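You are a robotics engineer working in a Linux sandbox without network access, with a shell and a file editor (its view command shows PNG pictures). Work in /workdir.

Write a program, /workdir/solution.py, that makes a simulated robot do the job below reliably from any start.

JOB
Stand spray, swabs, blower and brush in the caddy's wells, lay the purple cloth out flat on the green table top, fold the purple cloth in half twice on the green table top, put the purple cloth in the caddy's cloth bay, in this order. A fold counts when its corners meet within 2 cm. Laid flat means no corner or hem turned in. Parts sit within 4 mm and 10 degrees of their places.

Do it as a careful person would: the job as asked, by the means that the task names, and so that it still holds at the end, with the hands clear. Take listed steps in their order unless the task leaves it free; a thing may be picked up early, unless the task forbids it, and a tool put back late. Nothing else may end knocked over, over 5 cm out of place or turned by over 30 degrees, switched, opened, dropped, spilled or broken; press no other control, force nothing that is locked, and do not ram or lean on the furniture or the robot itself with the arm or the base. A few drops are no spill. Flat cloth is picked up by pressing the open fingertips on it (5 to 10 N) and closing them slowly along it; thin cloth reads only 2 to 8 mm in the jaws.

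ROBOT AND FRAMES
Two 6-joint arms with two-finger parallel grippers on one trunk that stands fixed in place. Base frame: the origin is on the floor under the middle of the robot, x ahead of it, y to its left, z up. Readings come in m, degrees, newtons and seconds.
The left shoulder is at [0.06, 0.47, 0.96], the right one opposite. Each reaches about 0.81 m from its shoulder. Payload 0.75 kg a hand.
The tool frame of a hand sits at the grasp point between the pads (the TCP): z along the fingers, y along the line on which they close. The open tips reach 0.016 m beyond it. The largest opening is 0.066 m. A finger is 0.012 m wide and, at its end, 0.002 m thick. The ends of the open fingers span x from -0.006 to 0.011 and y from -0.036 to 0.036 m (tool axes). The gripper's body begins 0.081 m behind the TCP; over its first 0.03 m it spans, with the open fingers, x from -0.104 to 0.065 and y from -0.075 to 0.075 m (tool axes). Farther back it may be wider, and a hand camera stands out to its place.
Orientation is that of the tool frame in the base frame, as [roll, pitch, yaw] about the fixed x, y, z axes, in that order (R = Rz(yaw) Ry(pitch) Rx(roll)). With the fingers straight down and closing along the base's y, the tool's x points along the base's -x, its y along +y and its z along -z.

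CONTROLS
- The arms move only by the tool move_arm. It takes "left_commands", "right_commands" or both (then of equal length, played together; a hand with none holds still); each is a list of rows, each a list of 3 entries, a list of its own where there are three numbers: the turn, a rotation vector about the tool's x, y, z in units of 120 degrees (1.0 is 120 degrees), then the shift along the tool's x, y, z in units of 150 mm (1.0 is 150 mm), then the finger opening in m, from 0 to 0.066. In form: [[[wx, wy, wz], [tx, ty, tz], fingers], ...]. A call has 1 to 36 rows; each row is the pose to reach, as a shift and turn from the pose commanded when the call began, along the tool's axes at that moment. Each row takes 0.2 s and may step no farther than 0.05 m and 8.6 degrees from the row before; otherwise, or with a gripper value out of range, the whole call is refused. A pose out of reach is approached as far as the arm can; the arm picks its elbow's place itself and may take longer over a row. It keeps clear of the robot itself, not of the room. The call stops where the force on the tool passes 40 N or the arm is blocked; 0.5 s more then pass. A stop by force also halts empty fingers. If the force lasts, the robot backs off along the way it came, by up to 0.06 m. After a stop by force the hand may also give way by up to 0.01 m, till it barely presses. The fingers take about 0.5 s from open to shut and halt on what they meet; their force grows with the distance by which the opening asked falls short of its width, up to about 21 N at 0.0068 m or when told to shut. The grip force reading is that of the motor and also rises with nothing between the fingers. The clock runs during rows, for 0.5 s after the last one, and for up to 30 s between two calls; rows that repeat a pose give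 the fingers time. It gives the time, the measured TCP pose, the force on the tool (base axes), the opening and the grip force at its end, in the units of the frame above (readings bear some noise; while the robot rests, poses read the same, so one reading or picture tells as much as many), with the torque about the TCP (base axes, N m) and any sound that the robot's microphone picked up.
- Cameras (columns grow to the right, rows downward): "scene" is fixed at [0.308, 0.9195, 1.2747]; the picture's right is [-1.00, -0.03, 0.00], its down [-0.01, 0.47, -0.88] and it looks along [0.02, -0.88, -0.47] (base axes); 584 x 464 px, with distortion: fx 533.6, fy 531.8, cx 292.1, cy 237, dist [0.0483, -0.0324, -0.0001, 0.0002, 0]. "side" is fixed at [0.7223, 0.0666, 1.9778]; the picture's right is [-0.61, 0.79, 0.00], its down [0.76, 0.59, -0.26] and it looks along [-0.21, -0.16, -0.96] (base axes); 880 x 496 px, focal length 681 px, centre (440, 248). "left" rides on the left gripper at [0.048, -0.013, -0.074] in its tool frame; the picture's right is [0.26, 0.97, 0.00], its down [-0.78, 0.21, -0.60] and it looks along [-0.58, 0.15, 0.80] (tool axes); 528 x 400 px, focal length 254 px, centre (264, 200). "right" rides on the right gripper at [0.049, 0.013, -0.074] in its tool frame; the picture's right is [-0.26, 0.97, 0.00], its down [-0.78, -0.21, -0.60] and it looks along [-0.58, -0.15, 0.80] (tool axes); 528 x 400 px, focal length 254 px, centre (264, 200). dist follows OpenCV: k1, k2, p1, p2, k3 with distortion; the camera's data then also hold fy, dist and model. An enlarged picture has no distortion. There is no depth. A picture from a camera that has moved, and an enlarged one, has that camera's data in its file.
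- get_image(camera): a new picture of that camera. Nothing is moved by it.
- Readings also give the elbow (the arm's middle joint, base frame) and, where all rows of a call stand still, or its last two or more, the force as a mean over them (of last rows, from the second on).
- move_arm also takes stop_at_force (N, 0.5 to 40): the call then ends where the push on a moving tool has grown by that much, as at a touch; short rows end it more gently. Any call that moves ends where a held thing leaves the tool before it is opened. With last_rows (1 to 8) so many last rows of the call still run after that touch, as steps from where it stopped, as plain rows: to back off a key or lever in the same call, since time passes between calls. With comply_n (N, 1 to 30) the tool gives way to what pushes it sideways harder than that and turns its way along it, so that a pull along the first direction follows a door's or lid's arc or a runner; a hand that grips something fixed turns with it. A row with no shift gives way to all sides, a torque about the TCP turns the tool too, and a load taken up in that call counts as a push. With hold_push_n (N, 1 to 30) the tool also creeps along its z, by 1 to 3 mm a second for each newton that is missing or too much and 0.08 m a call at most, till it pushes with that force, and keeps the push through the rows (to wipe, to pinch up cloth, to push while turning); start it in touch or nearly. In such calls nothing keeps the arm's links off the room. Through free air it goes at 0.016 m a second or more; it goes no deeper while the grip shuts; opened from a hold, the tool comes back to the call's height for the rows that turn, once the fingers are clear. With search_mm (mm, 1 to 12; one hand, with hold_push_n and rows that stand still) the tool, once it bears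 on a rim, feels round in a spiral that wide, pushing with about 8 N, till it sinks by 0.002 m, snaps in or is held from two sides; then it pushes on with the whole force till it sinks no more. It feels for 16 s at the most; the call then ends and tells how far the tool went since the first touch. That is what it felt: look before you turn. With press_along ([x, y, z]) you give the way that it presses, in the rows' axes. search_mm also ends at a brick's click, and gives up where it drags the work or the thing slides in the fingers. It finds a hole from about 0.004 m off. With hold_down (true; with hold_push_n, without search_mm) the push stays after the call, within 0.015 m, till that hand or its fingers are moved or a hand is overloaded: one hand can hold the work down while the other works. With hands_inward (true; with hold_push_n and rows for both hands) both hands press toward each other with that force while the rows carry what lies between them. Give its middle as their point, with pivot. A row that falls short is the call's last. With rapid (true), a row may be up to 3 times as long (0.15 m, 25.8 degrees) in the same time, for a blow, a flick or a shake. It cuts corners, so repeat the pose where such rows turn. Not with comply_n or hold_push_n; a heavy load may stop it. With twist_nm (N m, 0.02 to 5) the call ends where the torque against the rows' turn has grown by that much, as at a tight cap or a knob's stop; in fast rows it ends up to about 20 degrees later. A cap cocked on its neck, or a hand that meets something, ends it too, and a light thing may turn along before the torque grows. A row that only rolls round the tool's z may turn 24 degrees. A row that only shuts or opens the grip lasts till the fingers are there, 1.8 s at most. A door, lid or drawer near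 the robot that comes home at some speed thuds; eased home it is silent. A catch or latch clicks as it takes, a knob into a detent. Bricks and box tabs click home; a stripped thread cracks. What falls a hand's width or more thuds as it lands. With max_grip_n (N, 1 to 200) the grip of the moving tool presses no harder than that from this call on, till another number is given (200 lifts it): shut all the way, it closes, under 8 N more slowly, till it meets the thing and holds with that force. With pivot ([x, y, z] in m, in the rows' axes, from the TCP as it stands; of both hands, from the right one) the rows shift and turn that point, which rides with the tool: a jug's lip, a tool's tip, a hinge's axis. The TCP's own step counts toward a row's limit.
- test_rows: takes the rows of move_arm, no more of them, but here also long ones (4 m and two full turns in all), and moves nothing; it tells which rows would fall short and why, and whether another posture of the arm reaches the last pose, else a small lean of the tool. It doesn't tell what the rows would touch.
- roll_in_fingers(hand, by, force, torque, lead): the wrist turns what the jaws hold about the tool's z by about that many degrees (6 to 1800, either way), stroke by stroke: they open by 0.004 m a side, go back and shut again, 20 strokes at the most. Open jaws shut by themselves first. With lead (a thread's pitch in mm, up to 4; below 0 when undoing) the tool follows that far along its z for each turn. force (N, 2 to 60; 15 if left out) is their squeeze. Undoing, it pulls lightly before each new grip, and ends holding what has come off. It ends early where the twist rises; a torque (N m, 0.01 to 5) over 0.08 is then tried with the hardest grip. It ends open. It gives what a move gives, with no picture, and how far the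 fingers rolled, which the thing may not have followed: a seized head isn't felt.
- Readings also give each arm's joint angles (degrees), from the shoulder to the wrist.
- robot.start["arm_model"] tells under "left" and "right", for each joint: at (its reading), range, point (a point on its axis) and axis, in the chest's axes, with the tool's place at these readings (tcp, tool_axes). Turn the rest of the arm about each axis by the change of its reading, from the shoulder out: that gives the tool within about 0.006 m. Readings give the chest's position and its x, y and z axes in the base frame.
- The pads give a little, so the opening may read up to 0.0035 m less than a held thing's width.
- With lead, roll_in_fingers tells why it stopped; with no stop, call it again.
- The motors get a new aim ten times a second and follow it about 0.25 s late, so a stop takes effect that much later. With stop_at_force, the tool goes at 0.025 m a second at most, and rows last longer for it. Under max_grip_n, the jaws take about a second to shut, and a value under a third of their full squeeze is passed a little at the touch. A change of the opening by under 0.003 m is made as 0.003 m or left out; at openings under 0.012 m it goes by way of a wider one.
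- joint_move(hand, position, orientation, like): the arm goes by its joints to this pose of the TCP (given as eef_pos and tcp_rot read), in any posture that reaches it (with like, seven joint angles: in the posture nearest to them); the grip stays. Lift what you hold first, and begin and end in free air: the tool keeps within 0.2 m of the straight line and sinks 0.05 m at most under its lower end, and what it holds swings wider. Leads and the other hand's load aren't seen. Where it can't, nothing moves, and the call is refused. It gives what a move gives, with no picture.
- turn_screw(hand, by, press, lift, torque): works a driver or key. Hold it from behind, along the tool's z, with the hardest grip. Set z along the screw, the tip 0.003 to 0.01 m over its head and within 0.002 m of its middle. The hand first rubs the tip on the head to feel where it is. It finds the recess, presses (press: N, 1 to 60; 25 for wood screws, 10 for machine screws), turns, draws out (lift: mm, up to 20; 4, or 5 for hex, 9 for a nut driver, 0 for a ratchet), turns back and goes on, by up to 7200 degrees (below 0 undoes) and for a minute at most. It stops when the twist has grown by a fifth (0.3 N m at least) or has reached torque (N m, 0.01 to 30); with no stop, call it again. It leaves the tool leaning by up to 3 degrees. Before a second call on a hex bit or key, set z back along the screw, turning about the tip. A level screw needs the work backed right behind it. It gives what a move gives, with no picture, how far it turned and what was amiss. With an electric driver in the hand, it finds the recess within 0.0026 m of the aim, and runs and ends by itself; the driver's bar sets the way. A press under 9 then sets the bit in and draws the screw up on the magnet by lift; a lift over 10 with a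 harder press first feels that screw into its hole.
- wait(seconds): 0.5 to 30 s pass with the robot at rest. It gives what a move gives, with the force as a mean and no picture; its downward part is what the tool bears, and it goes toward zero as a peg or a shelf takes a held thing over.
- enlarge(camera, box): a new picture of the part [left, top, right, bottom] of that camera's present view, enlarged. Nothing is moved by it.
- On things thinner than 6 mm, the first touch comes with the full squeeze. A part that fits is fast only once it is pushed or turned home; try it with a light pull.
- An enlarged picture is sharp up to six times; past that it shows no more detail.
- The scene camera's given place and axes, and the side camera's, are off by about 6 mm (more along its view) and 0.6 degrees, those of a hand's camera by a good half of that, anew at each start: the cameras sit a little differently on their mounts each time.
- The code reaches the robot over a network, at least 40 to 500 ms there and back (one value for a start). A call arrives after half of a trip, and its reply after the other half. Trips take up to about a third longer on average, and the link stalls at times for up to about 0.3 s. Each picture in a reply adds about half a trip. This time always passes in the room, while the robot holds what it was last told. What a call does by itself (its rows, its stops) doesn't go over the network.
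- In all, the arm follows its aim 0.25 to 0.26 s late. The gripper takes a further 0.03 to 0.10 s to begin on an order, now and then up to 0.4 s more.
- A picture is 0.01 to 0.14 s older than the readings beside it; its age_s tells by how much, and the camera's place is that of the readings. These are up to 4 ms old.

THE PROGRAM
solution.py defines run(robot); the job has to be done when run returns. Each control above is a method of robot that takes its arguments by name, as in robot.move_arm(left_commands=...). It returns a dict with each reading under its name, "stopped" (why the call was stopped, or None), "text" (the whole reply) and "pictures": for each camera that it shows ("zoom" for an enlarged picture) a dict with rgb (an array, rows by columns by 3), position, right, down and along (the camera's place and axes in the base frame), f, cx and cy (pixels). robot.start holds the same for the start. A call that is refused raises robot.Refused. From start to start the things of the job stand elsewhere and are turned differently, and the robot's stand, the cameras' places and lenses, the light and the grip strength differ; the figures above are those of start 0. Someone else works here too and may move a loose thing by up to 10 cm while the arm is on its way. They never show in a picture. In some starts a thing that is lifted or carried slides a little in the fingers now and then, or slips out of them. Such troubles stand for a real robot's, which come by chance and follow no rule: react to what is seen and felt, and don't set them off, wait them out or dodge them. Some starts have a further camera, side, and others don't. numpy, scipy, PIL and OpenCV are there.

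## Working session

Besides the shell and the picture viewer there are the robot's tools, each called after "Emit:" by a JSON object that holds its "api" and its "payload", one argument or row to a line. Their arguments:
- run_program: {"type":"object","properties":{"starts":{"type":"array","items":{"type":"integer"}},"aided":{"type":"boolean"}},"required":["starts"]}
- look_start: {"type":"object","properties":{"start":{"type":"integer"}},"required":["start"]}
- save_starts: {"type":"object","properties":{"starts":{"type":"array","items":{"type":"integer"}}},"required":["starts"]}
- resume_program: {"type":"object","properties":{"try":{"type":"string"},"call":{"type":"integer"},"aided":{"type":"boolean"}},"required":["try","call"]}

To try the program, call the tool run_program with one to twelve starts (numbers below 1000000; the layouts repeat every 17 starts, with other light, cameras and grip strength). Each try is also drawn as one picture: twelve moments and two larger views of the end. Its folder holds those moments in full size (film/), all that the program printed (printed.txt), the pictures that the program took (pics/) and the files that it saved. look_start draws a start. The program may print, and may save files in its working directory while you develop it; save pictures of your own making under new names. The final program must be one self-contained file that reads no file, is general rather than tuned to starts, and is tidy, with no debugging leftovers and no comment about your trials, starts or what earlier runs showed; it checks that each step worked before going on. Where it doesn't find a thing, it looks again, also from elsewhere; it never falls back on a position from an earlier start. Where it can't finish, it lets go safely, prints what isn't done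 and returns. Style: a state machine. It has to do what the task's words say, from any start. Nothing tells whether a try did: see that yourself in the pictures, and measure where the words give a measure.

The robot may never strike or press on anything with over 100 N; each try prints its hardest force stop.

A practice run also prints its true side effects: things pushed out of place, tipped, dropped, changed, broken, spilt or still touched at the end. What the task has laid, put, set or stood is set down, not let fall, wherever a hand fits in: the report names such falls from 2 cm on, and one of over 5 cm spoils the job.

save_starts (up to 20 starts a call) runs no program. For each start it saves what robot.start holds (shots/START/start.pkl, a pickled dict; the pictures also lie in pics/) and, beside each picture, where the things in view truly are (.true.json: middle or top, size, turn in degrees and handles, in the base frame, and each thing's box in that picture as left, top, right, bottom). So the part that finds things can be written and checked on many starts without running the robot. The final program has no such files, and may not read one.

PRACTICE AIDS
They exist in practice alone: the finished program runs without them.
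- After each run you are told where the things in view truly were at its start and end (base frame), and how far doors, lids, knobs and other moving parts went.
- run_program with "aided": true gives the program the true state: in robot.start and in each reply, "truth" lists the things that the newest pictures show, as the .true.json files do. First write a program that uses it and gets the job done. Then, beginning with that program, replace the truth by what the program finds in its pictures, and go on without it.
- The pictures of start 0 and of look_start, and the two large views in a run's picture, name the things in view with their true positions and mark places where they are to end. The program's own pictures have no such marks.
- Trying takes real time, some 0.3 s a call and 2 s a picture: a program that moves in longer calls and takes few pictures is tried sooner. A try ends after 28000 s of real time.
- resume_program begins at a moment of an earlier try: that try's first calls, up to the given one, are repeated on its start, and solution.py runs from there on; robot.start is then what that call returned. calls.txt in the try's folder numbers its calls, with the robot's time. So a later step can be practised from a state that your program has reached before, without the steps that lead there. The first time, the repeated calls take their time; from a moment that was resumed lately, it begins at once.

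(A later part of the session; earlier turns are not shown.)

Emit:
{"api": "run_program", "payload": {
  "starts": [0,1,2,3,4,6,7,8,9,11,12,14],
  "aided": true
}}

```text
start 0: the program ran to its end; ended at 1080 s after 526 calls; force stops 5, the hardest at 40 N; side effects: cc cloth is still touched; picture: runs/051_start0/film.png
truly, at the start (base frame, m): blue spray bottle middle [0.382, 0.364, 0.79], turned -73.0 degrees; white swab pot middle [0.383, 0.099, 0.777], turned -103.0 degrees; red dust blower middle [0.397, 0.283, 0.794], turned -102.0 degrees; dusting brush middle [0.426, -0.048, 0.793], turned -92.0 degrees; purple cloth middle [0.571, -0.291, 0.756], its own corners [[0.569, -0.184, 0.741], [0.54, -0.268, 0.741], [0.559, -0.428, 0.741], [0.637, -0.219, 0.741]], 25% lying open; green table top top [0.587, -0.108, 0.74], turned 90.0 degrees; caddy's cloth bay top [0.55, 0.126, 0.744], turned -90.0 degrees; yellow cleaning caddy middle [0.55, 0.19, 0.753], turned -90.0 degrees
truly, at the end (base frame, m): blue spray bottle middle [0.63, 0.333, 0.794], turned -53.0 degrees; white swab pot middle [0.581, 0.333, 0.781], turned -70.0 degrees; red dust blower middle [0.524, 0.332, 0.798], turned -89.0 degrees; dusting brush middle [0.474, 0.332, 0.797], turned -38.0 degrees; purple cloth middle [0.513, -0.082, 0.743], its own corners [[0.673, -0.155, 0.741], [0.669, -0.141, 0.741], [0.359, -0.159, 0.744], [0.367, -0.164, 0.742]], 49% lying open; green table top top [0.587, -0.108, 0.74], turned 90.0 degrees; caddy's cloth bay top [0.555, 0.134, 0.744], turned -90.0 degrees; yellow cleaning caddy middle [0.555, 0.198, 0.753], turned -90.0 degrees
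TIMEUP 4 spread spread recover recover recover recover recover spread spread spread spread spread spread spread spread spread spread smooth spread smooth spread fold calls 526 real 45

start 1: the program ran to its end; ended at 948 s after 456 calls; force stops 0; side effects: cc cloth is still touched; picture: runs/051_start1/film.png
truly, at the start (base frame, m): blue spray bottle middle [0.306, 0.267, 0.79], turned 93.0 degrees; white swab pot middle [0.325, 0.344, 0.777], turned 157.0 degrees; red dust blower middle [0.342, 0.102, 0.794], turned -179.0 degrees; dusting brush middle [0.364, -0.125, 0.793], turned 58.0 degrees; purple cloth middle [0.583, -0.287, 0.755], its own corners [[0.62, -0.194, 0.741], [0.562, -0.254, 0.741], [0.531, -0.408, 0.741], [0.672, -0.254, 0.741]], 24% lying open; green table top top [0.536, -0.158, 0.74], turned 90.0 degrees; caddy's cloth bay top [0.5, 0.076, 0.744], turned -90.0 degrees; yellow cleaning caddy middle [0.5, 0.14, 0.753], turned -90.0 degrees
truly, at the end (base frame, m): blue spray bottle middle [0.576, 0.274, 0.794], turned 143.0 degrees; white swab pot middle [0.527, 0.274, 0.781], turned 161.0 degrees; red dust blower middle [0.471, 0.274, 0.798], turned -109.0 degrees; dusting brush middle [0.42, 0.274, 0.797], turned 92.0 degrees; purple cloth middle [0.375, -0.212, 0.971], its own corners [[0.402, -0.295, 0.88], [0.399, -0.334, 1.053], [0.385, -0.052, 1.077], [0.353, -0.067, 0.818]], 9% lying open; green table top top [0.536, -0.158, 0.74], turned 90.0 degrees; caddy's cloth bay top [0.5, 0.075, 0.744], turned -90.0 degrees
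TIMEUP 4 recover spread spread spread spread spread spread spread spread spread calls 456 real 45

start 2: the program ran to its end; ended at 989 s after 507 calls; force stops 0; side effects: cc cloth is still touched; picture: runs/051_start2/film.png
truly, at the start (base frame, m): blue spray bottle middle [0.393, -0.064, 0.79], turned -43.0 degrees; white swab pot middle [0.376, 0.125, 0.777], turned 11.0 degrees; red dust blower middle [0.392, 0.261, 0.794], turned -163.0 degrees; dusting brush middle [0.463, -0.053, 0.793], turned -91.0 degrees; purple cloth middle [0.514, -0.256, 0.759], its own corners [[0.554, -0.138, 0.741], [0.504, -0.201, 0.741], [0.423, -0.349, 0.741], [0.574, -0.265, 0.742]], 19% lying open; green table top top [0.586, -0.108, 0.74], turned 90.0 degrees; caddy's cloth bay top [0.55, 0.126, 0.744], turned -90.0 degrees; yellow cleaning caddy middle [0.55, 0.19, 0.753], turned -90.0 degrees
truly, at the end (base frame, m): blue spray bottle middle [0.628, 0.324, 0.794], turned -14.0 degrees; white swab pot middle [0.579, 0.324, 0.781], turned 14.0 degrees; red dust blower middle [0.522, 0.325, 0.798], turned -119.0 degrees; dusting brush middle [0.472, 0.325, 0.797], turned -45.0 degrees; purple cloth middle [0.423, -0.162, 0.967], its own corners [[0.441, -0.012, 1.063], [0.433, -0.251, 1.086], [0.415, -0.204, 0.839], [0.454, -0.045, 0.804]], 9% lying open; green table top top [0.586, -0.108, 0.74], turned 90.0 degrees; caddy's cloth bay top [0.55, 0.126, 0.744], turned -90.0 degrees; yellow cleaning caddy middle [0.55, 0.19, 0.753], turned -90.0 degrees
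TIMEUP 4 spread spread spread spread spread spread spread spread spread spread spread spread calls 507 real 45

start 3: the program ran to its end; ended at 783 s after 406 calls; force stops 0; side effects: none; picture: runs/051_start3/film.png
truly, at the start (base frame, m): blue spray bottle middle [0.345, 0.308, 0.79], turned 56.0 degrees; white swab pot middle [0.314, 0.147, 0.777], turned -174.0 degrees; red dust blower middle [0.334, 0.236, 0.794], turned -68.0 degrees; dusting brush middle [0.306, 0.041, 0.793], turned -149.0 degrees; purple cloth middle [0.588, -0.215, 0.753], its own corners [[0.579, -0.1, 0.75], [0.541, -0.179, 0.741], [0.562, -0.341, 0.741], [0.681, -0.206, 0.741]], 24% lying open; green table top top [0.536, -0.108, 0.74], turned 90.0 degrees; caddy's cloth bay top [0.5, 0.126, 0.744], turned -90.0 degrees; yellow cleaning caddy middle [0.5, 0.19, 0.753], turned -90.0 degrees
truly, at the end (base frame, m): blue spray bottle middle [0.577, 0.324, 0.794], turned 100.0 degrees; white swab pot middle [0.527, 0.324, 0.781], turned -139.0 degrees; red dust blower middle [0.47, 0.324, 0.798], turned -47.0 degrees; dusting brush middle [0.421, 0.324, 0.797], turned -95.0 degrees; purple cloth middle [0.497, 0.131, 0.748], its own corners [[0.396, 0.097, 0.775], [0.408, 0.093, 0.761], [0.431, 0.06, 0.746], [0.425, 0.041, 0.746]], 30% lying open; green table top top [0.536, -0.108, 0.74], turned 90.0 degrees; caddy's cloth bay top [0.5, 0.125, 0.744], turned -90.0 degrees; yellow cleaning caddy middle [0.5, 0.19, 0.753], turned -90.0 degrees
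done 4 spread spread smooth spread smooth smooth spread fold fold stow calls 406 real 36

start 4: the program ran to its end; ended at 1003 s after 477 calls; force stops 0; side effects: cc cloth is still touched; picture: runs/051_start4/film.png
truly, at the start (base frame, m): blue spray bottle middle [0.47, 0.416, 0.79], turned 52.0 degrees; white swab pot middle [0.353, 0.114, 0.777], turned -90.0 degrees; red dust blower middle [0.34, -0.086, 0.794], turned 46.0 degrees; dusting brush middle [0.345, 0.265, 0.793], turned 165.0 degrees; purple cloth middle [0.505, -0.21, 0.756], its own corners [[0.49, -0.1, 0.741], [0.473, -0.185, 0.74], [0.472, -0.333, 0.741], [0.578, -0.176, 0.741]], 21% lying open; green table top top [0.536, -0.108, 0.74], turned 90.0 degrees; caddy's cloth bay top [0.5, 0.126, 0.744], turned -90.0 degrees; yellow cleaning caddy middle [0.5, 0.19, 0.753], turned -90.0 degrees
truly, at the end (base frame, m): blue spray bottle middle [0.578, 0.324, 0.794], turned 44.0 degrees; white swab pot middle [0.528, 0.325, 0.781], turned -86.0 degrees; red dust blower middle [0.473, 0.325, 0.798], turned 91.0 degrees; dusting brush middle [0.422, 0.325, 0.797], turned 165.0 degrees; purple cloth middle [0.473, -0.164, 0.743], its own corners [[0.318, -0.036, 0.74], [0.616, -0.021, 0.742], [0.628, -0.284, 0.756], [0.361, -0.305, 0.741]], 84% lying open; green table top top [0.536, -0.108, 0.74], turned 90.0 degrees; caddy's cloth bay top [0.501, 0.125, 0.744], turned -90.0 degrees; yellow cleaning caddy middle [0.501, 0.19, 0.753], turned -90.0 degrees
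TIMEUP 4 spread spread recover spread spread spread spread spread spread spread spread spread spread calls 477 real 45

start 6: the program ran to its end; ended at 917 s after 481 calls; force stops 0; side effects: cc cloth is still touched; picture: runs/051_start6/film.png
truly, at the start (base frame, m): blue spray bottle middle [0.308, 0.324, 0.79], turned -14.0 degrees; white swab pot middle [0.31, -0.099, 0.777], turned -27.0 degrees; red dust blower middle [0.258, 0.215, 0.794], turned 77.0 degrees; dusting brush middle [0.27, 0.0, 0.793], turned 87.0 degrees; purple cloth middle [0.443, -0.366, 0.759], its own corners [[0.427, -0.244, 0.741], [0.413, -0.341, 0.741], [0.442, -0.511, 0.741], [0.493, -0.34, 0.741]], 21% lying open; green table top top [0.486, -0.158, 0.74], turned 90.0 degrees; caddy's cloth bay top [0.45, 0.076, 0.744], turned -90.0 degrees; yellow cleaning caddy middle [0.45, 0.14, 0.753], turned -90.0 degrees
truly, at the end (base frame, m): blue spray bottle middle [0.527, 0.274, 0.794], turned -6.0 degrees; white swab pot middle [0.478, 0.274, 0.781], turned -14.0 degrees; red dust blower middle [0.421, 0.274, 0.798], turned 116.0 degrees; dusting brush middle [0.371, 0.274, 0.797], turned 135.0 degrees; purple cloth middle [0.4, -0.19, 0.749], its own corners [[0.244, -0.173, 0.741], [0.395, -0.359, 0.745], [0.35, -0.093, 0.742], [0.406, -0.116, 0.779]], 39% lying open; green table top top [0.486, -0.158, 0.74], turned 90.0 degrees; caddy's cloth bay top [0.45, 0.075, 0.744], turned -90.0 degrees; yellow cleaning caddy middle [0.45, 0.14, 0.753], turned -90.0 degrees
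TIMEUP 4 spread spread spread spread spread spread recover spread recover spread recover spread spread recover spread spread spread spread spread calls 481 real 45

start 7: the program ran to its end; ended at 719 s after 353 calls; force stops 0; side effects: none; picture: runs/051_start7/film.png
truly, at the start (base frame, m): blue spray bottle middle [0.285, 0.325, 0.79], turned -148.0 degrees; white swab pot middle [0.269, 0.172, 0.777], turned -81.0 degrees; red dust blower middle [0.289, 0.252, 0.794], turned -107.0 degrees; dusting brush middle [0.397, -0.101, 0.793], turned 140.0 degrees; purple cloth middle [0.426, -0.286, 0.757], its own corners [[0.453, -0.18, 0.741], [0.405, -0.267, 0.74], [0.349, -0.389, 0.741], [0.497, -0.272, 0.741]], 21% lying open; green table top top [0.486, -0.108, 0.74], turned 90.0 degrees; caddy's cloth bay top [0.45, 0.126, 0.744], turned -90.0 degrees; yellow cleaning caddy middle [0.45, 0.19, 0.753], turned -90.0 degrees
truly, at the end (base frame, m): blue spray bottle middle [0.527, 0.324, 0.794], turned -118.0 degrees; white swab pot middle [0.477, 0.324, 0.781], turned -34.0 degrees; red dust blower middle [0.422, 0.324, 0.798], turned -87.0 degrees; dusting brush middle [0.371, 0.324, 0.797], turned -173.0 degrees; purple cloth middle [0.456, 0.118, 0.748], its own corners [[0.367, 0.049, 0.745], [0.399, 0.043, 0.745], [0.369, 0.058, 0.746], [0.387, 0.032, 0.745]], 27% lying open; green table top top [0.486, -0.108, 0.74], turned 90.0 degrees; caddy's cloth bay top [0.45, 0.125, 0.744], turned -90.0 degrees; yellow cleaning caddy middle [0.45, 0.19, 0.753], turned -90.0 degrees
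done 4 recover spread spread smooth fold fold stow calls 353 real 33

start 8: the program ran to its end; ended at 1048 s after 511 calls; force stops 0; side effects: cc cloth is still touched; picture: runs/051_start8/film.png
truly, at the start (base frame, m): blue spray bottle middle [0.382, 0.226, 0.79], turned 176.0 degrees; white swab pot middle [0.383, 0.048, 0.777], turned -91.0 degrees; red dust blower middle [0.388, 0.308, 0.794], turned 49.0 degrees; dusting brush middle [0.436, -0.126, 0.793], turned -31.0 degrees; purple cloth middle [0.645, -0.292, 0.754], its own corners [[0.637, -0.18, 0.741], [0.604, -0.265, 0.741], [0.595, -0.412, 0.741], [0.7, -0.298, 0.742]], 27% lying open; green table top top [0.586, -0.158, 0.74], turned 90.0 degrees; caddy's cloth bay top [0.55, 0.076, 0.744], turned -90.0 degrees; yellow cleaning caddy middle [0.55, 0.14, 0.753], turned -90.0 degrees
truly, at the end (base frame, m): blue spray bottle middle [0.624, 0.276, 0.794], turned -151.0 degrees; white swab pot middle [0.574, 0.275, 0.781], turned -56.0 degrees; red dust blower middle [0.519, 0.275, 0.798], turned 51.0 degrees; dusting brush middle [0.467, 0.274, 0.797], turned 15.0 degrees; purple cloth middle [0.372, -0.218, 0.717], its own corners [[0.318, -0.383, 0.635], [0.411, -0.354, 0.742], [0.417, -0.054, 0.76], [0.317, -0.073, 0.611]], 47% lying open; green table top top [0.586, -0.158, 0.74], turned 90.0 degrees; caddy's cloth bay top [0.548, 0.076, 0.744], turned -90.0 degrees; yellow cleaning caddy middle [0.548, 0.141, 0.753], turned -90.0 degrees
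TIMEUP 4 spread spread spread spread spread spread smooth smooth smooth smooth spread calls 511 real 45

start 9: the program ran to its end; ended at 1070 s after 494 calls; force stops 0; side effects: cc cloth is still touched; picture: runs/051_start9/film.png
truly, at the start (base frame, m): blue spray bottle middle [0.336, 0.271, 0.79], turned -17.0 degrees; white swab pot middle [0.318, 0.126, 0.777], turned -91.0 degrees; red dust blower middle [0.337, 0.056, 0.794], turned 95.0 degrees; dusting brush middle [0.321, -0.129, 0.793], turned -35.0 degrees; purple cloth middle [0.533, -0.367, 0.762], its own corners [[0.524, -0.244, 0.741], [0.483, -0.35, 0.741], [0.536, -0.486, 0.741], [0.569, -0.311, 0.741]], 23% lying open; green table top top [0.536, -0.158, 0.74], turned 90.0 degrees; caddy's cloth bay top [0.5, 0.076, 0.744], turned -90.0 degrees; yellow cleaning caddy middle [0.5, 0.14, 0.753], turned -90.0 degrees
truly, at the end (base frame, m): blue spray bottle middle [0.576, 0.274, 0.794], turned -2.0 degrees; white swab pot middle [0.527, 0.274, 0.781], turned -60.0 degrees; red dust blower middle [0.47, 0.274, 0.798], turned 112.0 degrees; dusting brush middle [0.421, 0.274, 0.797], turned 19.0 degrees; purple cloth middle [0.376, -0.127, 0.75], its own corners [[0.302, -0.198, 0.744], [0.31, -0.208, 0.742], [0.286, -0.172, 0.745], [0.304, -0.197, 0.741]], 22% lying open; green table top top [0.536, -0.158, 0.74], turned 90.0 degrees; caddy's cloth bay top [0.5, 0.076, 0.744], turned -90.0 degrees; yellow cleaning caddy middle [0.5, 0.14, 0.753], turned -90.0 degrees
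TIMEUP 4 spread spread spread spread smooth smooth spread spread spread spread smooth fold fold calls 494 real 45

start 11: the program ran to its end; ended at 560 s after 298 calls; force stops 0; side effects: none; picture: runs/051_start11/film.png
truly, at the start (base frame, m): blue spray bottle middle [0.338, 0.325, 0.79], turned -48.0 degrees; white swab pot middle [0.332, 0.181, 0.777], turned 66.0 degrees; red dust blower middle [0.379, -0.07, 0.794], turned -85.0 degrees; dusting brush middle [0.318, 0.401, 0.793], turned 159.0 degrees; purple cloth middle [0.555, -0.207, 0.755], its own corners [[0.555, -0.087, 0.741], [0.498, -0.162, 0.741], [0.531, -0.348, 0.745], [0.63, -0.185, 0.741]], 26% lying open; green table top top [0.536, -0.108, 0.74], turned 90.0 degrees; caddy's cloth bay top [0.5, 0.126, 0.744], turned -90.0 degrees; yellow cleaning caddy middle [0.5, 0.19, 0.753], turned -90.0 degrees
truly, at the end (base frame, m): blue spray bottle middle [0.578, 0.324, 0.794], turned -112.0 degrees; white swab pot middle [0.528, 0.324, 0.781], turned 91.0 degrees; red dust blower middle [0.471, 0.324, 0.798], turned -46.0 degrees; dusting brush middle [0.422, 0.324, 0.797], turned 151.0 degrees; purple cloth middle [0.507, 0.121, 0.748], its own corners [[0.435, 0.043, 0.747], [0.445, 0.045, 0.745], [0.426, 0.046, 0.745], [0.425, 0.054, 0.747]], 26% lying open; green table top top [0.536, -0.108, 0.74], turned 90.0 degrees; caddy's cloth bay top [0.501, 0.125, 0.744], turned -90.0 degrees; yellow cleaning caddy middle [0.501, 0.19, 0.753], turned -90.0 degrees
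done 4 spread spread fold fold stow calls 298 real 29

start 12: the program ran to its end; ended at 1034 s after 428 calls; force stops 0; side effects: cc cloth is still touched; picture: runs/051_start12/film.png
truly, at the start (base frame, m): blue spray bottle middle [0.259, 0.268, 0.79], turned -91.0 degrees; white swab pot middle [0.282, 0.407, 0.777], turned -134.0 degrees; red dust blower middle [0.296, 0.2, 0.794], turned 79.0 degrees; dusting brush middle [0.423, -0.036, 0.793], turned 76.0 degrees; purple cloth middle [0.48, -0.183, 0.756], its own corners [[0.473, -0.072, 0.741], [0.448, -0.149, 0.741], [0.43, -0.322, 0.745], [0.561, -0.164, 0.741]], 24% lying open; green table top top [0.486, -0.108, 0.74], turned 90.0 degrees; caddy's cloth bay top [0.45, 0.126, 0.744], turned -90.0 degrees; yellow cleaning caddy middle [0.45, 0.19, 0.753], turned -90.0 degrees
truly, at the end (base frame, m): blue spray bottle middle [0.526, 0.327, 0.794], turned -18.0 degrees; white swab pot middle [0.477, 0.327, 0.781], turned -138.0 degrees; red dust blower middle [0.42, 0.327, 0.798], turned 89.0 degrees; dusting brush middle [0.37, 0.326, 0.797], turned 119.0 degrees; purple cloth middle [0.404, -0.148, 0.741], its own corners [[0.553, -0.309, 0.746], [0.251, -0.296, 0.75], [0.255, 0.013, 0.741], [0.566, 0.0, 0.741]], 96% lying open; green table top top [0.486, -0.108, 0.74], turned 90.0 degrees; caddy's cloth bay top [0.449, 0.128, 0.744], turned -90.0 degrees; yellow cleaning caddy middle [0.449, 0.192, 0.753], turned -90.0 degrees
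TIMEUP 4 spread spread spread smooth spread spread smooth spread smooth fold calls 428 real 45

start 14: the program ran to its end; ended at 983 s after 472 calls; force stops 0; side effects: cc cloth is still touched; picture: runs/051_start14/film.png
truly, at the start (base frame, m): blue spray bottle middle [0.241, 0.327, 0.79], turned 9.0 degrees; white swab pot middle [0.23, 0.119, 0.777], turned -56.0 degrees; red dust blower middle [0.229, 0.233, 0.794], turned 4.0 degrees; dusting brush middle [0.227, -0.075, 0.793], turned -28.0 degrees; purple cloth middle [0.395, -0.216, 0.754], its own corners [[0.383, -0.095, 0.741], [0.348, -0.18, 0.74], [0.341, -0.326, 0.741], [0.454, -0.198, 0.741]], 26% lying open; green table top top [0.436, -0.108, 0.74], turned 90.0 degrees; caddy's cloth bay top [0.4, 0.126, 0.744], turned -90.0 degrees; yellow cleaning caddy middle [0.4, 0.19, 0.753], turned -90.0 degrees
truly, at the end (base frame, m): blue spray bottle middle [0.475, 0.325, 0.794], turned -3.0 degrees; white swab pot middle [0.427, 0.324, 0.781], turned -59.0 degrees; red dust blower middle [0.37, 0.324, 0.798], turned -12.0 degrees; dusting brush middle [0.321, 0.324, 0.797], turned -29.0 degrees; purple cloth middle [0.384, -0.152, 0.743], its own corners [[0.533, 0.007, 0.743], [0.259, -0.05, 0.741], [0.239, -0.263, 0.741], [0.531, -0.263, 0.741]], 84% lying open; green table top top [0.436, -0.108, 0.74], turned 90.0 degrees; caddy's cloth bay top [0.4, 0.125, 0.744], turned -90.0 degrees; yellow cleaning caddy middle [0.4, 0.19, 0.753], turned -90.0 degrees
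TIMEUP 4 recover recover recover recover spread spread spread smooth spread spread spread spread spread smooth spread smooth spread calls 472 real 45
```

```bash
cd /workdir; cat > dev/cl.sh <<'E'
#!/bin/bash
# cloth part of a log, condensed
sed -n '/^inspect/,$p' runs/$1/log.txt | grep -v "^inspect\|  snap\|   pinch .* 0.001[5-9]$" | sed 's/  call / c/; s/ t [0-9.]* real / r/; s/, /,/g' | cut -c1-${2:-190}
E
chmod +x dev/cl.sh; for s in 11 7 3; do echo "== $s"; dev/cl.sh 051_start$s; done; cat dev/show.sh dev/mont.py
```

```text
== 11
   scan d000 area 0.25  open 0.26 [[553,-84,1],[496,-159,1],[529,-345,5],[628,-182,1]]
spread c164 r7.4
   pair #3+35 q0.07 #2+7 q0.84 False
   shift [-0.2    0.075]
   scan d001 area 0.28  open 0.29 [[357,-8,1],[295,-81,1],[375,-274,5],[442,-61,2]]
spread c178 r9.7
   pair #3+5 q0.37 #2+6 q0.86 True
   pinch left [ 0.42  -0.071] yaw -90 lean 30 0.0022
   stretch 0.280 0.294
   laid False short 0.060 t 319.9
   scan d004 area 1.01  open 0.97 [[300,-13,1],[310,-315,1],[619,-324,1],[612,-11,1]]
     sheet [313,313,305,311] fill 1.01 lacks [2,0,1,6] raised [0,1,0,1] at [313,-317] pairs [302,309,312,313,428,446]
fold c219 r16.2
   pinch right [ 0.468 -0.304] yaw -88 lean 0 0.0022
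   widths [0.0016,0.0022]
   scan d007 area 0.51  open 0.5 [[304,-166,2],[611,-150,2],[624,-147,1],[306,-163,1]]
     sheet [151,317,156,317] fill 1.01 lacks [2,-2,0,0] raised [1,4,2,1] at [311,-165] pairs [4,13,305,307,318,321]
fold c246 r20.0
   pinch right [ 0.468 -0.132] yaw 92 lean 10 0.0033
   pinch left [ 0.463 -0.023] yaw 92 lean 30 0.0031
   widths [0.0031,0.0033]
   scan d010 area 0.26  open 0.25 [[296,-157,3],[342,-150,1],[294,-155,1],[295,-156,2]]
     sheet [152,156,163,155] fill 1.01 lacks [5,1,3,4] raised [3,1,4,4] at [300,-154] pairs [2,2,3,47,47,48]
stow c272 r25.4
   pinch right [ 0.445 -0.136] yaw 91 lean 12 0.0029
   pinch left [ 0.442 -0.027] yaw 93 lean 31 0.003
   widths [0.003,0.0029]
check_bay c289 r29.1
   scan d013 area 0.26  open 0.26 [[433,46,7],[443,48,5],[424,49,5],[423,57,7]]
     sheet [156,151,157,172] fill 1.01 lacks [3,6,3,5] raised [2,3,4,1] at [425,48] pairs [8,10,10,15,19,22]
   in bay [-0.0729 -0.0825] [0.0961 0.0765]
finish c297 r29.3
END done
== 7
   !! move_arm stopped in row 2 (right hand): the arm was blocked (upper arm on something outside); the commanded pose is now []
trouble: the right hand was stopped on its way (stopped in row 2 (right hand): the arm was blocked (upper arm on something outside); the commanded pose is now the measured one)
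recover c185 r9.2
   scan d000 area 0.20  open 0.21 [[453,-186,1],[405,-272,0],[348,-394,1],[497,-278,1]]
spread c194 r9.4
   pair #0+3 q0.42 #2+1 q0.91 False
   shift [-0.1   0.17]
   scan d001 area 0.24  open 0.24 [[346,-17,2],[301,-105,0],[259,-252,1],[413,-114,1]]
spread c208 r11.8
   pair #3+3 q0.44 #2+3 q0.92 True
   stretch 0.230 0.243
   laid False short 0.024 t 412.7
   scan d004 area 0.96  open 0.93 [[278,36,3],[246,-262,1],[515,-297,1],[585,-9,4]]
     sheet [316,299,303,304] fill 0.99 lacks [1,6,3,19] raised [2,0,1,1] at [245,-261] pairs [272,297,300,310,409,423]
smooth c248 r19.4
   smoothed 3 0.055
   scan d005 area 0.97  open 0.93 [[278,36,3],[246,-262,1],[537,-312,4],[585,-9,4]]
     sheet [317,297,299,307] fill 1.00 lacks [2,6,2,3] raised [2,0,1,2] at [245,-261] pairs [296,300,307,310,423,434]
fold c260 r20.5
   scan d006 area 0.98  open 0.95 [[280,11,1],[241,-291,1],[543,-342,5],[583,-40,4]]
   nearer [-0.0017 -0.0353] misfit 0.0053
   widths [0.0016,0.0019]
   scan d009 area 0.51  open 0.51 [[257,-161,1],[564,-161,4],[593,-146,4],[280,-183,1]]
     sheet [148,314,159,331] fill 1.00 lacks [0,0,-1,11] raised [2,4,2,2] at [258,-180] pairs [33,33,284,307,315,336]
fold c300 r25.1
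   pinch right [ 0.422 -0.143] yaw 92 lean 30 0.0026
   pinch left [ 0.418 -0.034] yaw -88 lean 30 0.0066
   widths [0.0066,0.0026]
   scan d012 area 0.27  open 0.27 [[242,-169,1],[328,-135,1],[254,-165,1],[258,-185,1]]
     sheet [160,160,156,170] fill 1.00 lacks [4,6,1,16] raised [2,2,10,2] at [241,-185] pairs [13,21,23,80,85,92]
stow c326 r29.5
   pinch right [ 0.393 -0.147] yaw -88 lean 12 0.003
   pinch left [ 0.389 -0.036] yaw -86 lean 31 0.0021
   widths [0.0021,0.003]
check_bay c344 r32.3
   scan d015 area 0.27  open 0.27 [[369,44,5],[401,38,5],[371,53,6],[389,27,5]]
     sheet [158,165,170,158] fill 0.99 lacks [3,8,15,5] raised [3,7,3,2] at [370,24] pairs [9,16,26,32,33,34]
   in bay [-0.0817 -0.0941] [0.0873 0.0721]
finish c352 r32.5
END done
== 3
   scan d000 area 0.23  open 0.24 [[577,-97,10],[539,-176,1],[561,-338,1],[679,-203,1]]
spread c153 r6.5
   pair #3+23 q0.15 #2+3 q0.85 False
   shift [-0.23   0.085]
   scan d001 area 0.28  open 0.28 [[343,-16,10],[306,-91,1],[342,-259,1],[469,-80,8]]
spread c166 r8.8
   pair #3+2 q0.82 #2+3 q0.86 True
   stretch 0.266 0.282
   laid False short 0.060 t 300.5
   scan d004 area 0.99  open 0.96 [[302,18,2],[289,-283,1],[596,-312,1],[615,-8,2]]
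     sheet [314,304,306,306] fill 1.01 lacks [1,0,7,0] raised [2,0,1,2] at [288,-285] pairs [301,305,308,314,427,442]
smooth c209 r16.0
   smoothed 2 0.045
   scan d005 area 0.99  open 0.95 [[302,18,2],[289,-280,1],[596,-312,1],[615,-8,2]]
     sheet [313,306,305,305] fill 1.00 lacks [0,1,9,0] raised [1,0,1,2] at [289,-287] pairs [298,305,309,314,425,442]
spread c223 r16.9
   pair #0+3 q0.86 #3+3 q0.85 True
   stretch 0.292 0.298
   laid False short 0.060 t 420.9
   scan d008 area 1.00  open 0.97 [[609,-7,1],[304,-41,1],[328,-349,1],[635,-305,2]]
     sheet [308,312,308,312] fill 1.00 lacks [7,2,6,4] raised [1,1,1,1] at [326,-346] pairs [299,307,309,310,423,442]
smooth c262 r22.1
   smoothed 0 0.045
   scan d009 area 1.00  open 0.97 [[609,-7,1],[304,-41,1],[328,-349,1],[633,-309,1]]
     sheet [310,313,307,310] fill 1.00 lacks [7,1,7,3] raised [1,1,1,1] at [327,-345] pairs [303,307,307,309,424,442]
smooth c275 r23.0
   smoothed 2 0.045
   scan d010 area 1.00  open 0.97 [[609,-7,1],[307,-41,1],[328,-349,1],[633,-309,1]]
     sheet [310,310,308,313] fill 1.00 lacks [9,2,7,3] raised [1,1,1,1] at [326,-344] pairs [303,304,307,309,422,442]
spread c287 r23.6
   pair #0+2 q0.80 #3+1 q0.90 False
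   pair #1+3 q0.46 #0+2 q0.80 True
   stretch 0.266 0.278
   laid False short 0.060 t 553.0
   scan d013 area 1.00  open 0.96 [[617,-318,5],[616,-5,1],[302,-13,1],[315,-321,1]]
     sheet [301,314,310,308] fill 1.01 lacks [-4,0,4,5] raised [1,1,0,1] at [313,-318] pairs [302,308,313,314,436,438]
fold c326 r28.3
   widths [0.0017,0.0017]
   scan d016 area 0.51  open 0.5 [[623,-144,1],[306,-164,1],[307,-165,2],[616,-158,2]]
     sheet [158,316,153,315] fill 1.01 lacks [8,-2,0,1] raised [1,3,1,2] at [309,-162] pairs [2,16,309,310,317,318]
fold c353 r30.7
   pinch right [ 0.466 -0.136] yaw -86 lean 10 0.0025
   pinch left [ 0.459 -0.025] yaw -86 lean 30 0.008
   widths [0.008,0.0025]
   scan d019 area 0.29  open 0.28 [[283,-154,4],[305,-163,2],[307,-165,5],[315,-179,2]]
     sheet [158,160,170,183] fill 0.99 lacks [1,2,4,20] raised [3,2,2,2] at [284,-178] pairs [4,16,19,24,26,41]
stow c379 r33.2
   pinch right [ 0.448 -0.139] yaw 93 lean 31 0.0087
   pinch left [ 0.439 -0.028] yaw -83 lean 31 0.0023
   widths [0.0023,0.0087]
check_bay c397 r35.5
   scan d022 area 0.31  open 0.3 [[393,99,35],[405,95,21],[428,62,6],[422,43,6]]
     sheet [167,194,200,150] fill 0.94 lacks [-3,14,38,-2] raised [3,2,3,1] at [379,45] pairs [19,20,43,57,59,69]
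   in bay [-0.1001 -0.0863] [0.091  0.1021]
finish c405 r35.8
END done
#!/bin/bash
# show.sh run_dir cols scale [glob]
python3 /workdir/dev/mont.py /workdir/dev/m.png $2 $3 $(ls /workdir/runs/$1/${4:-d*}.png)
import sys,cv2,numpy as np,os
# usage: mont.py out cols scale files...
out,cols,sc=sys.argv[1],int(sys.argv[2]),float(sys.argv[3])
ims=[]
for f in sys.argv[4:]:
    im=cv2.imread(f); im=cv2.resize(im,None,fx=sc,fy=sc,interpolation=cv2.INTER_AREA if sc<1 else cv2.INTER_CUBIC)
    cv2.putText(im,os.path.basename(f)[:-4],(3,14),0,0.45,(0,255,255),1); ims.append(im)
H=max(i.shape[0] for i in ims);W=max(i.shape[1] for i in ims)
ims=[cv2.copyMakeBorder(i,0,H-i.shape[0],0,W-i.shape[1],0) for i in ims]
while len(ims)%cols: ims.append(np.zeros_like(ims[0]))
cv2.imwrite(out,np.vstack([np.hstack(ims[i:i+cols]) for i in range(0,len(ims),cols)]))
```

```bash
cd /workdir && python3 dev/mont.py dev/m.png 7 0.55 runs/051_start11/d*.png runs/051_start7/d00[1-9]*.png runs/051_start7/d01*.png
```

```text
(no output)
```

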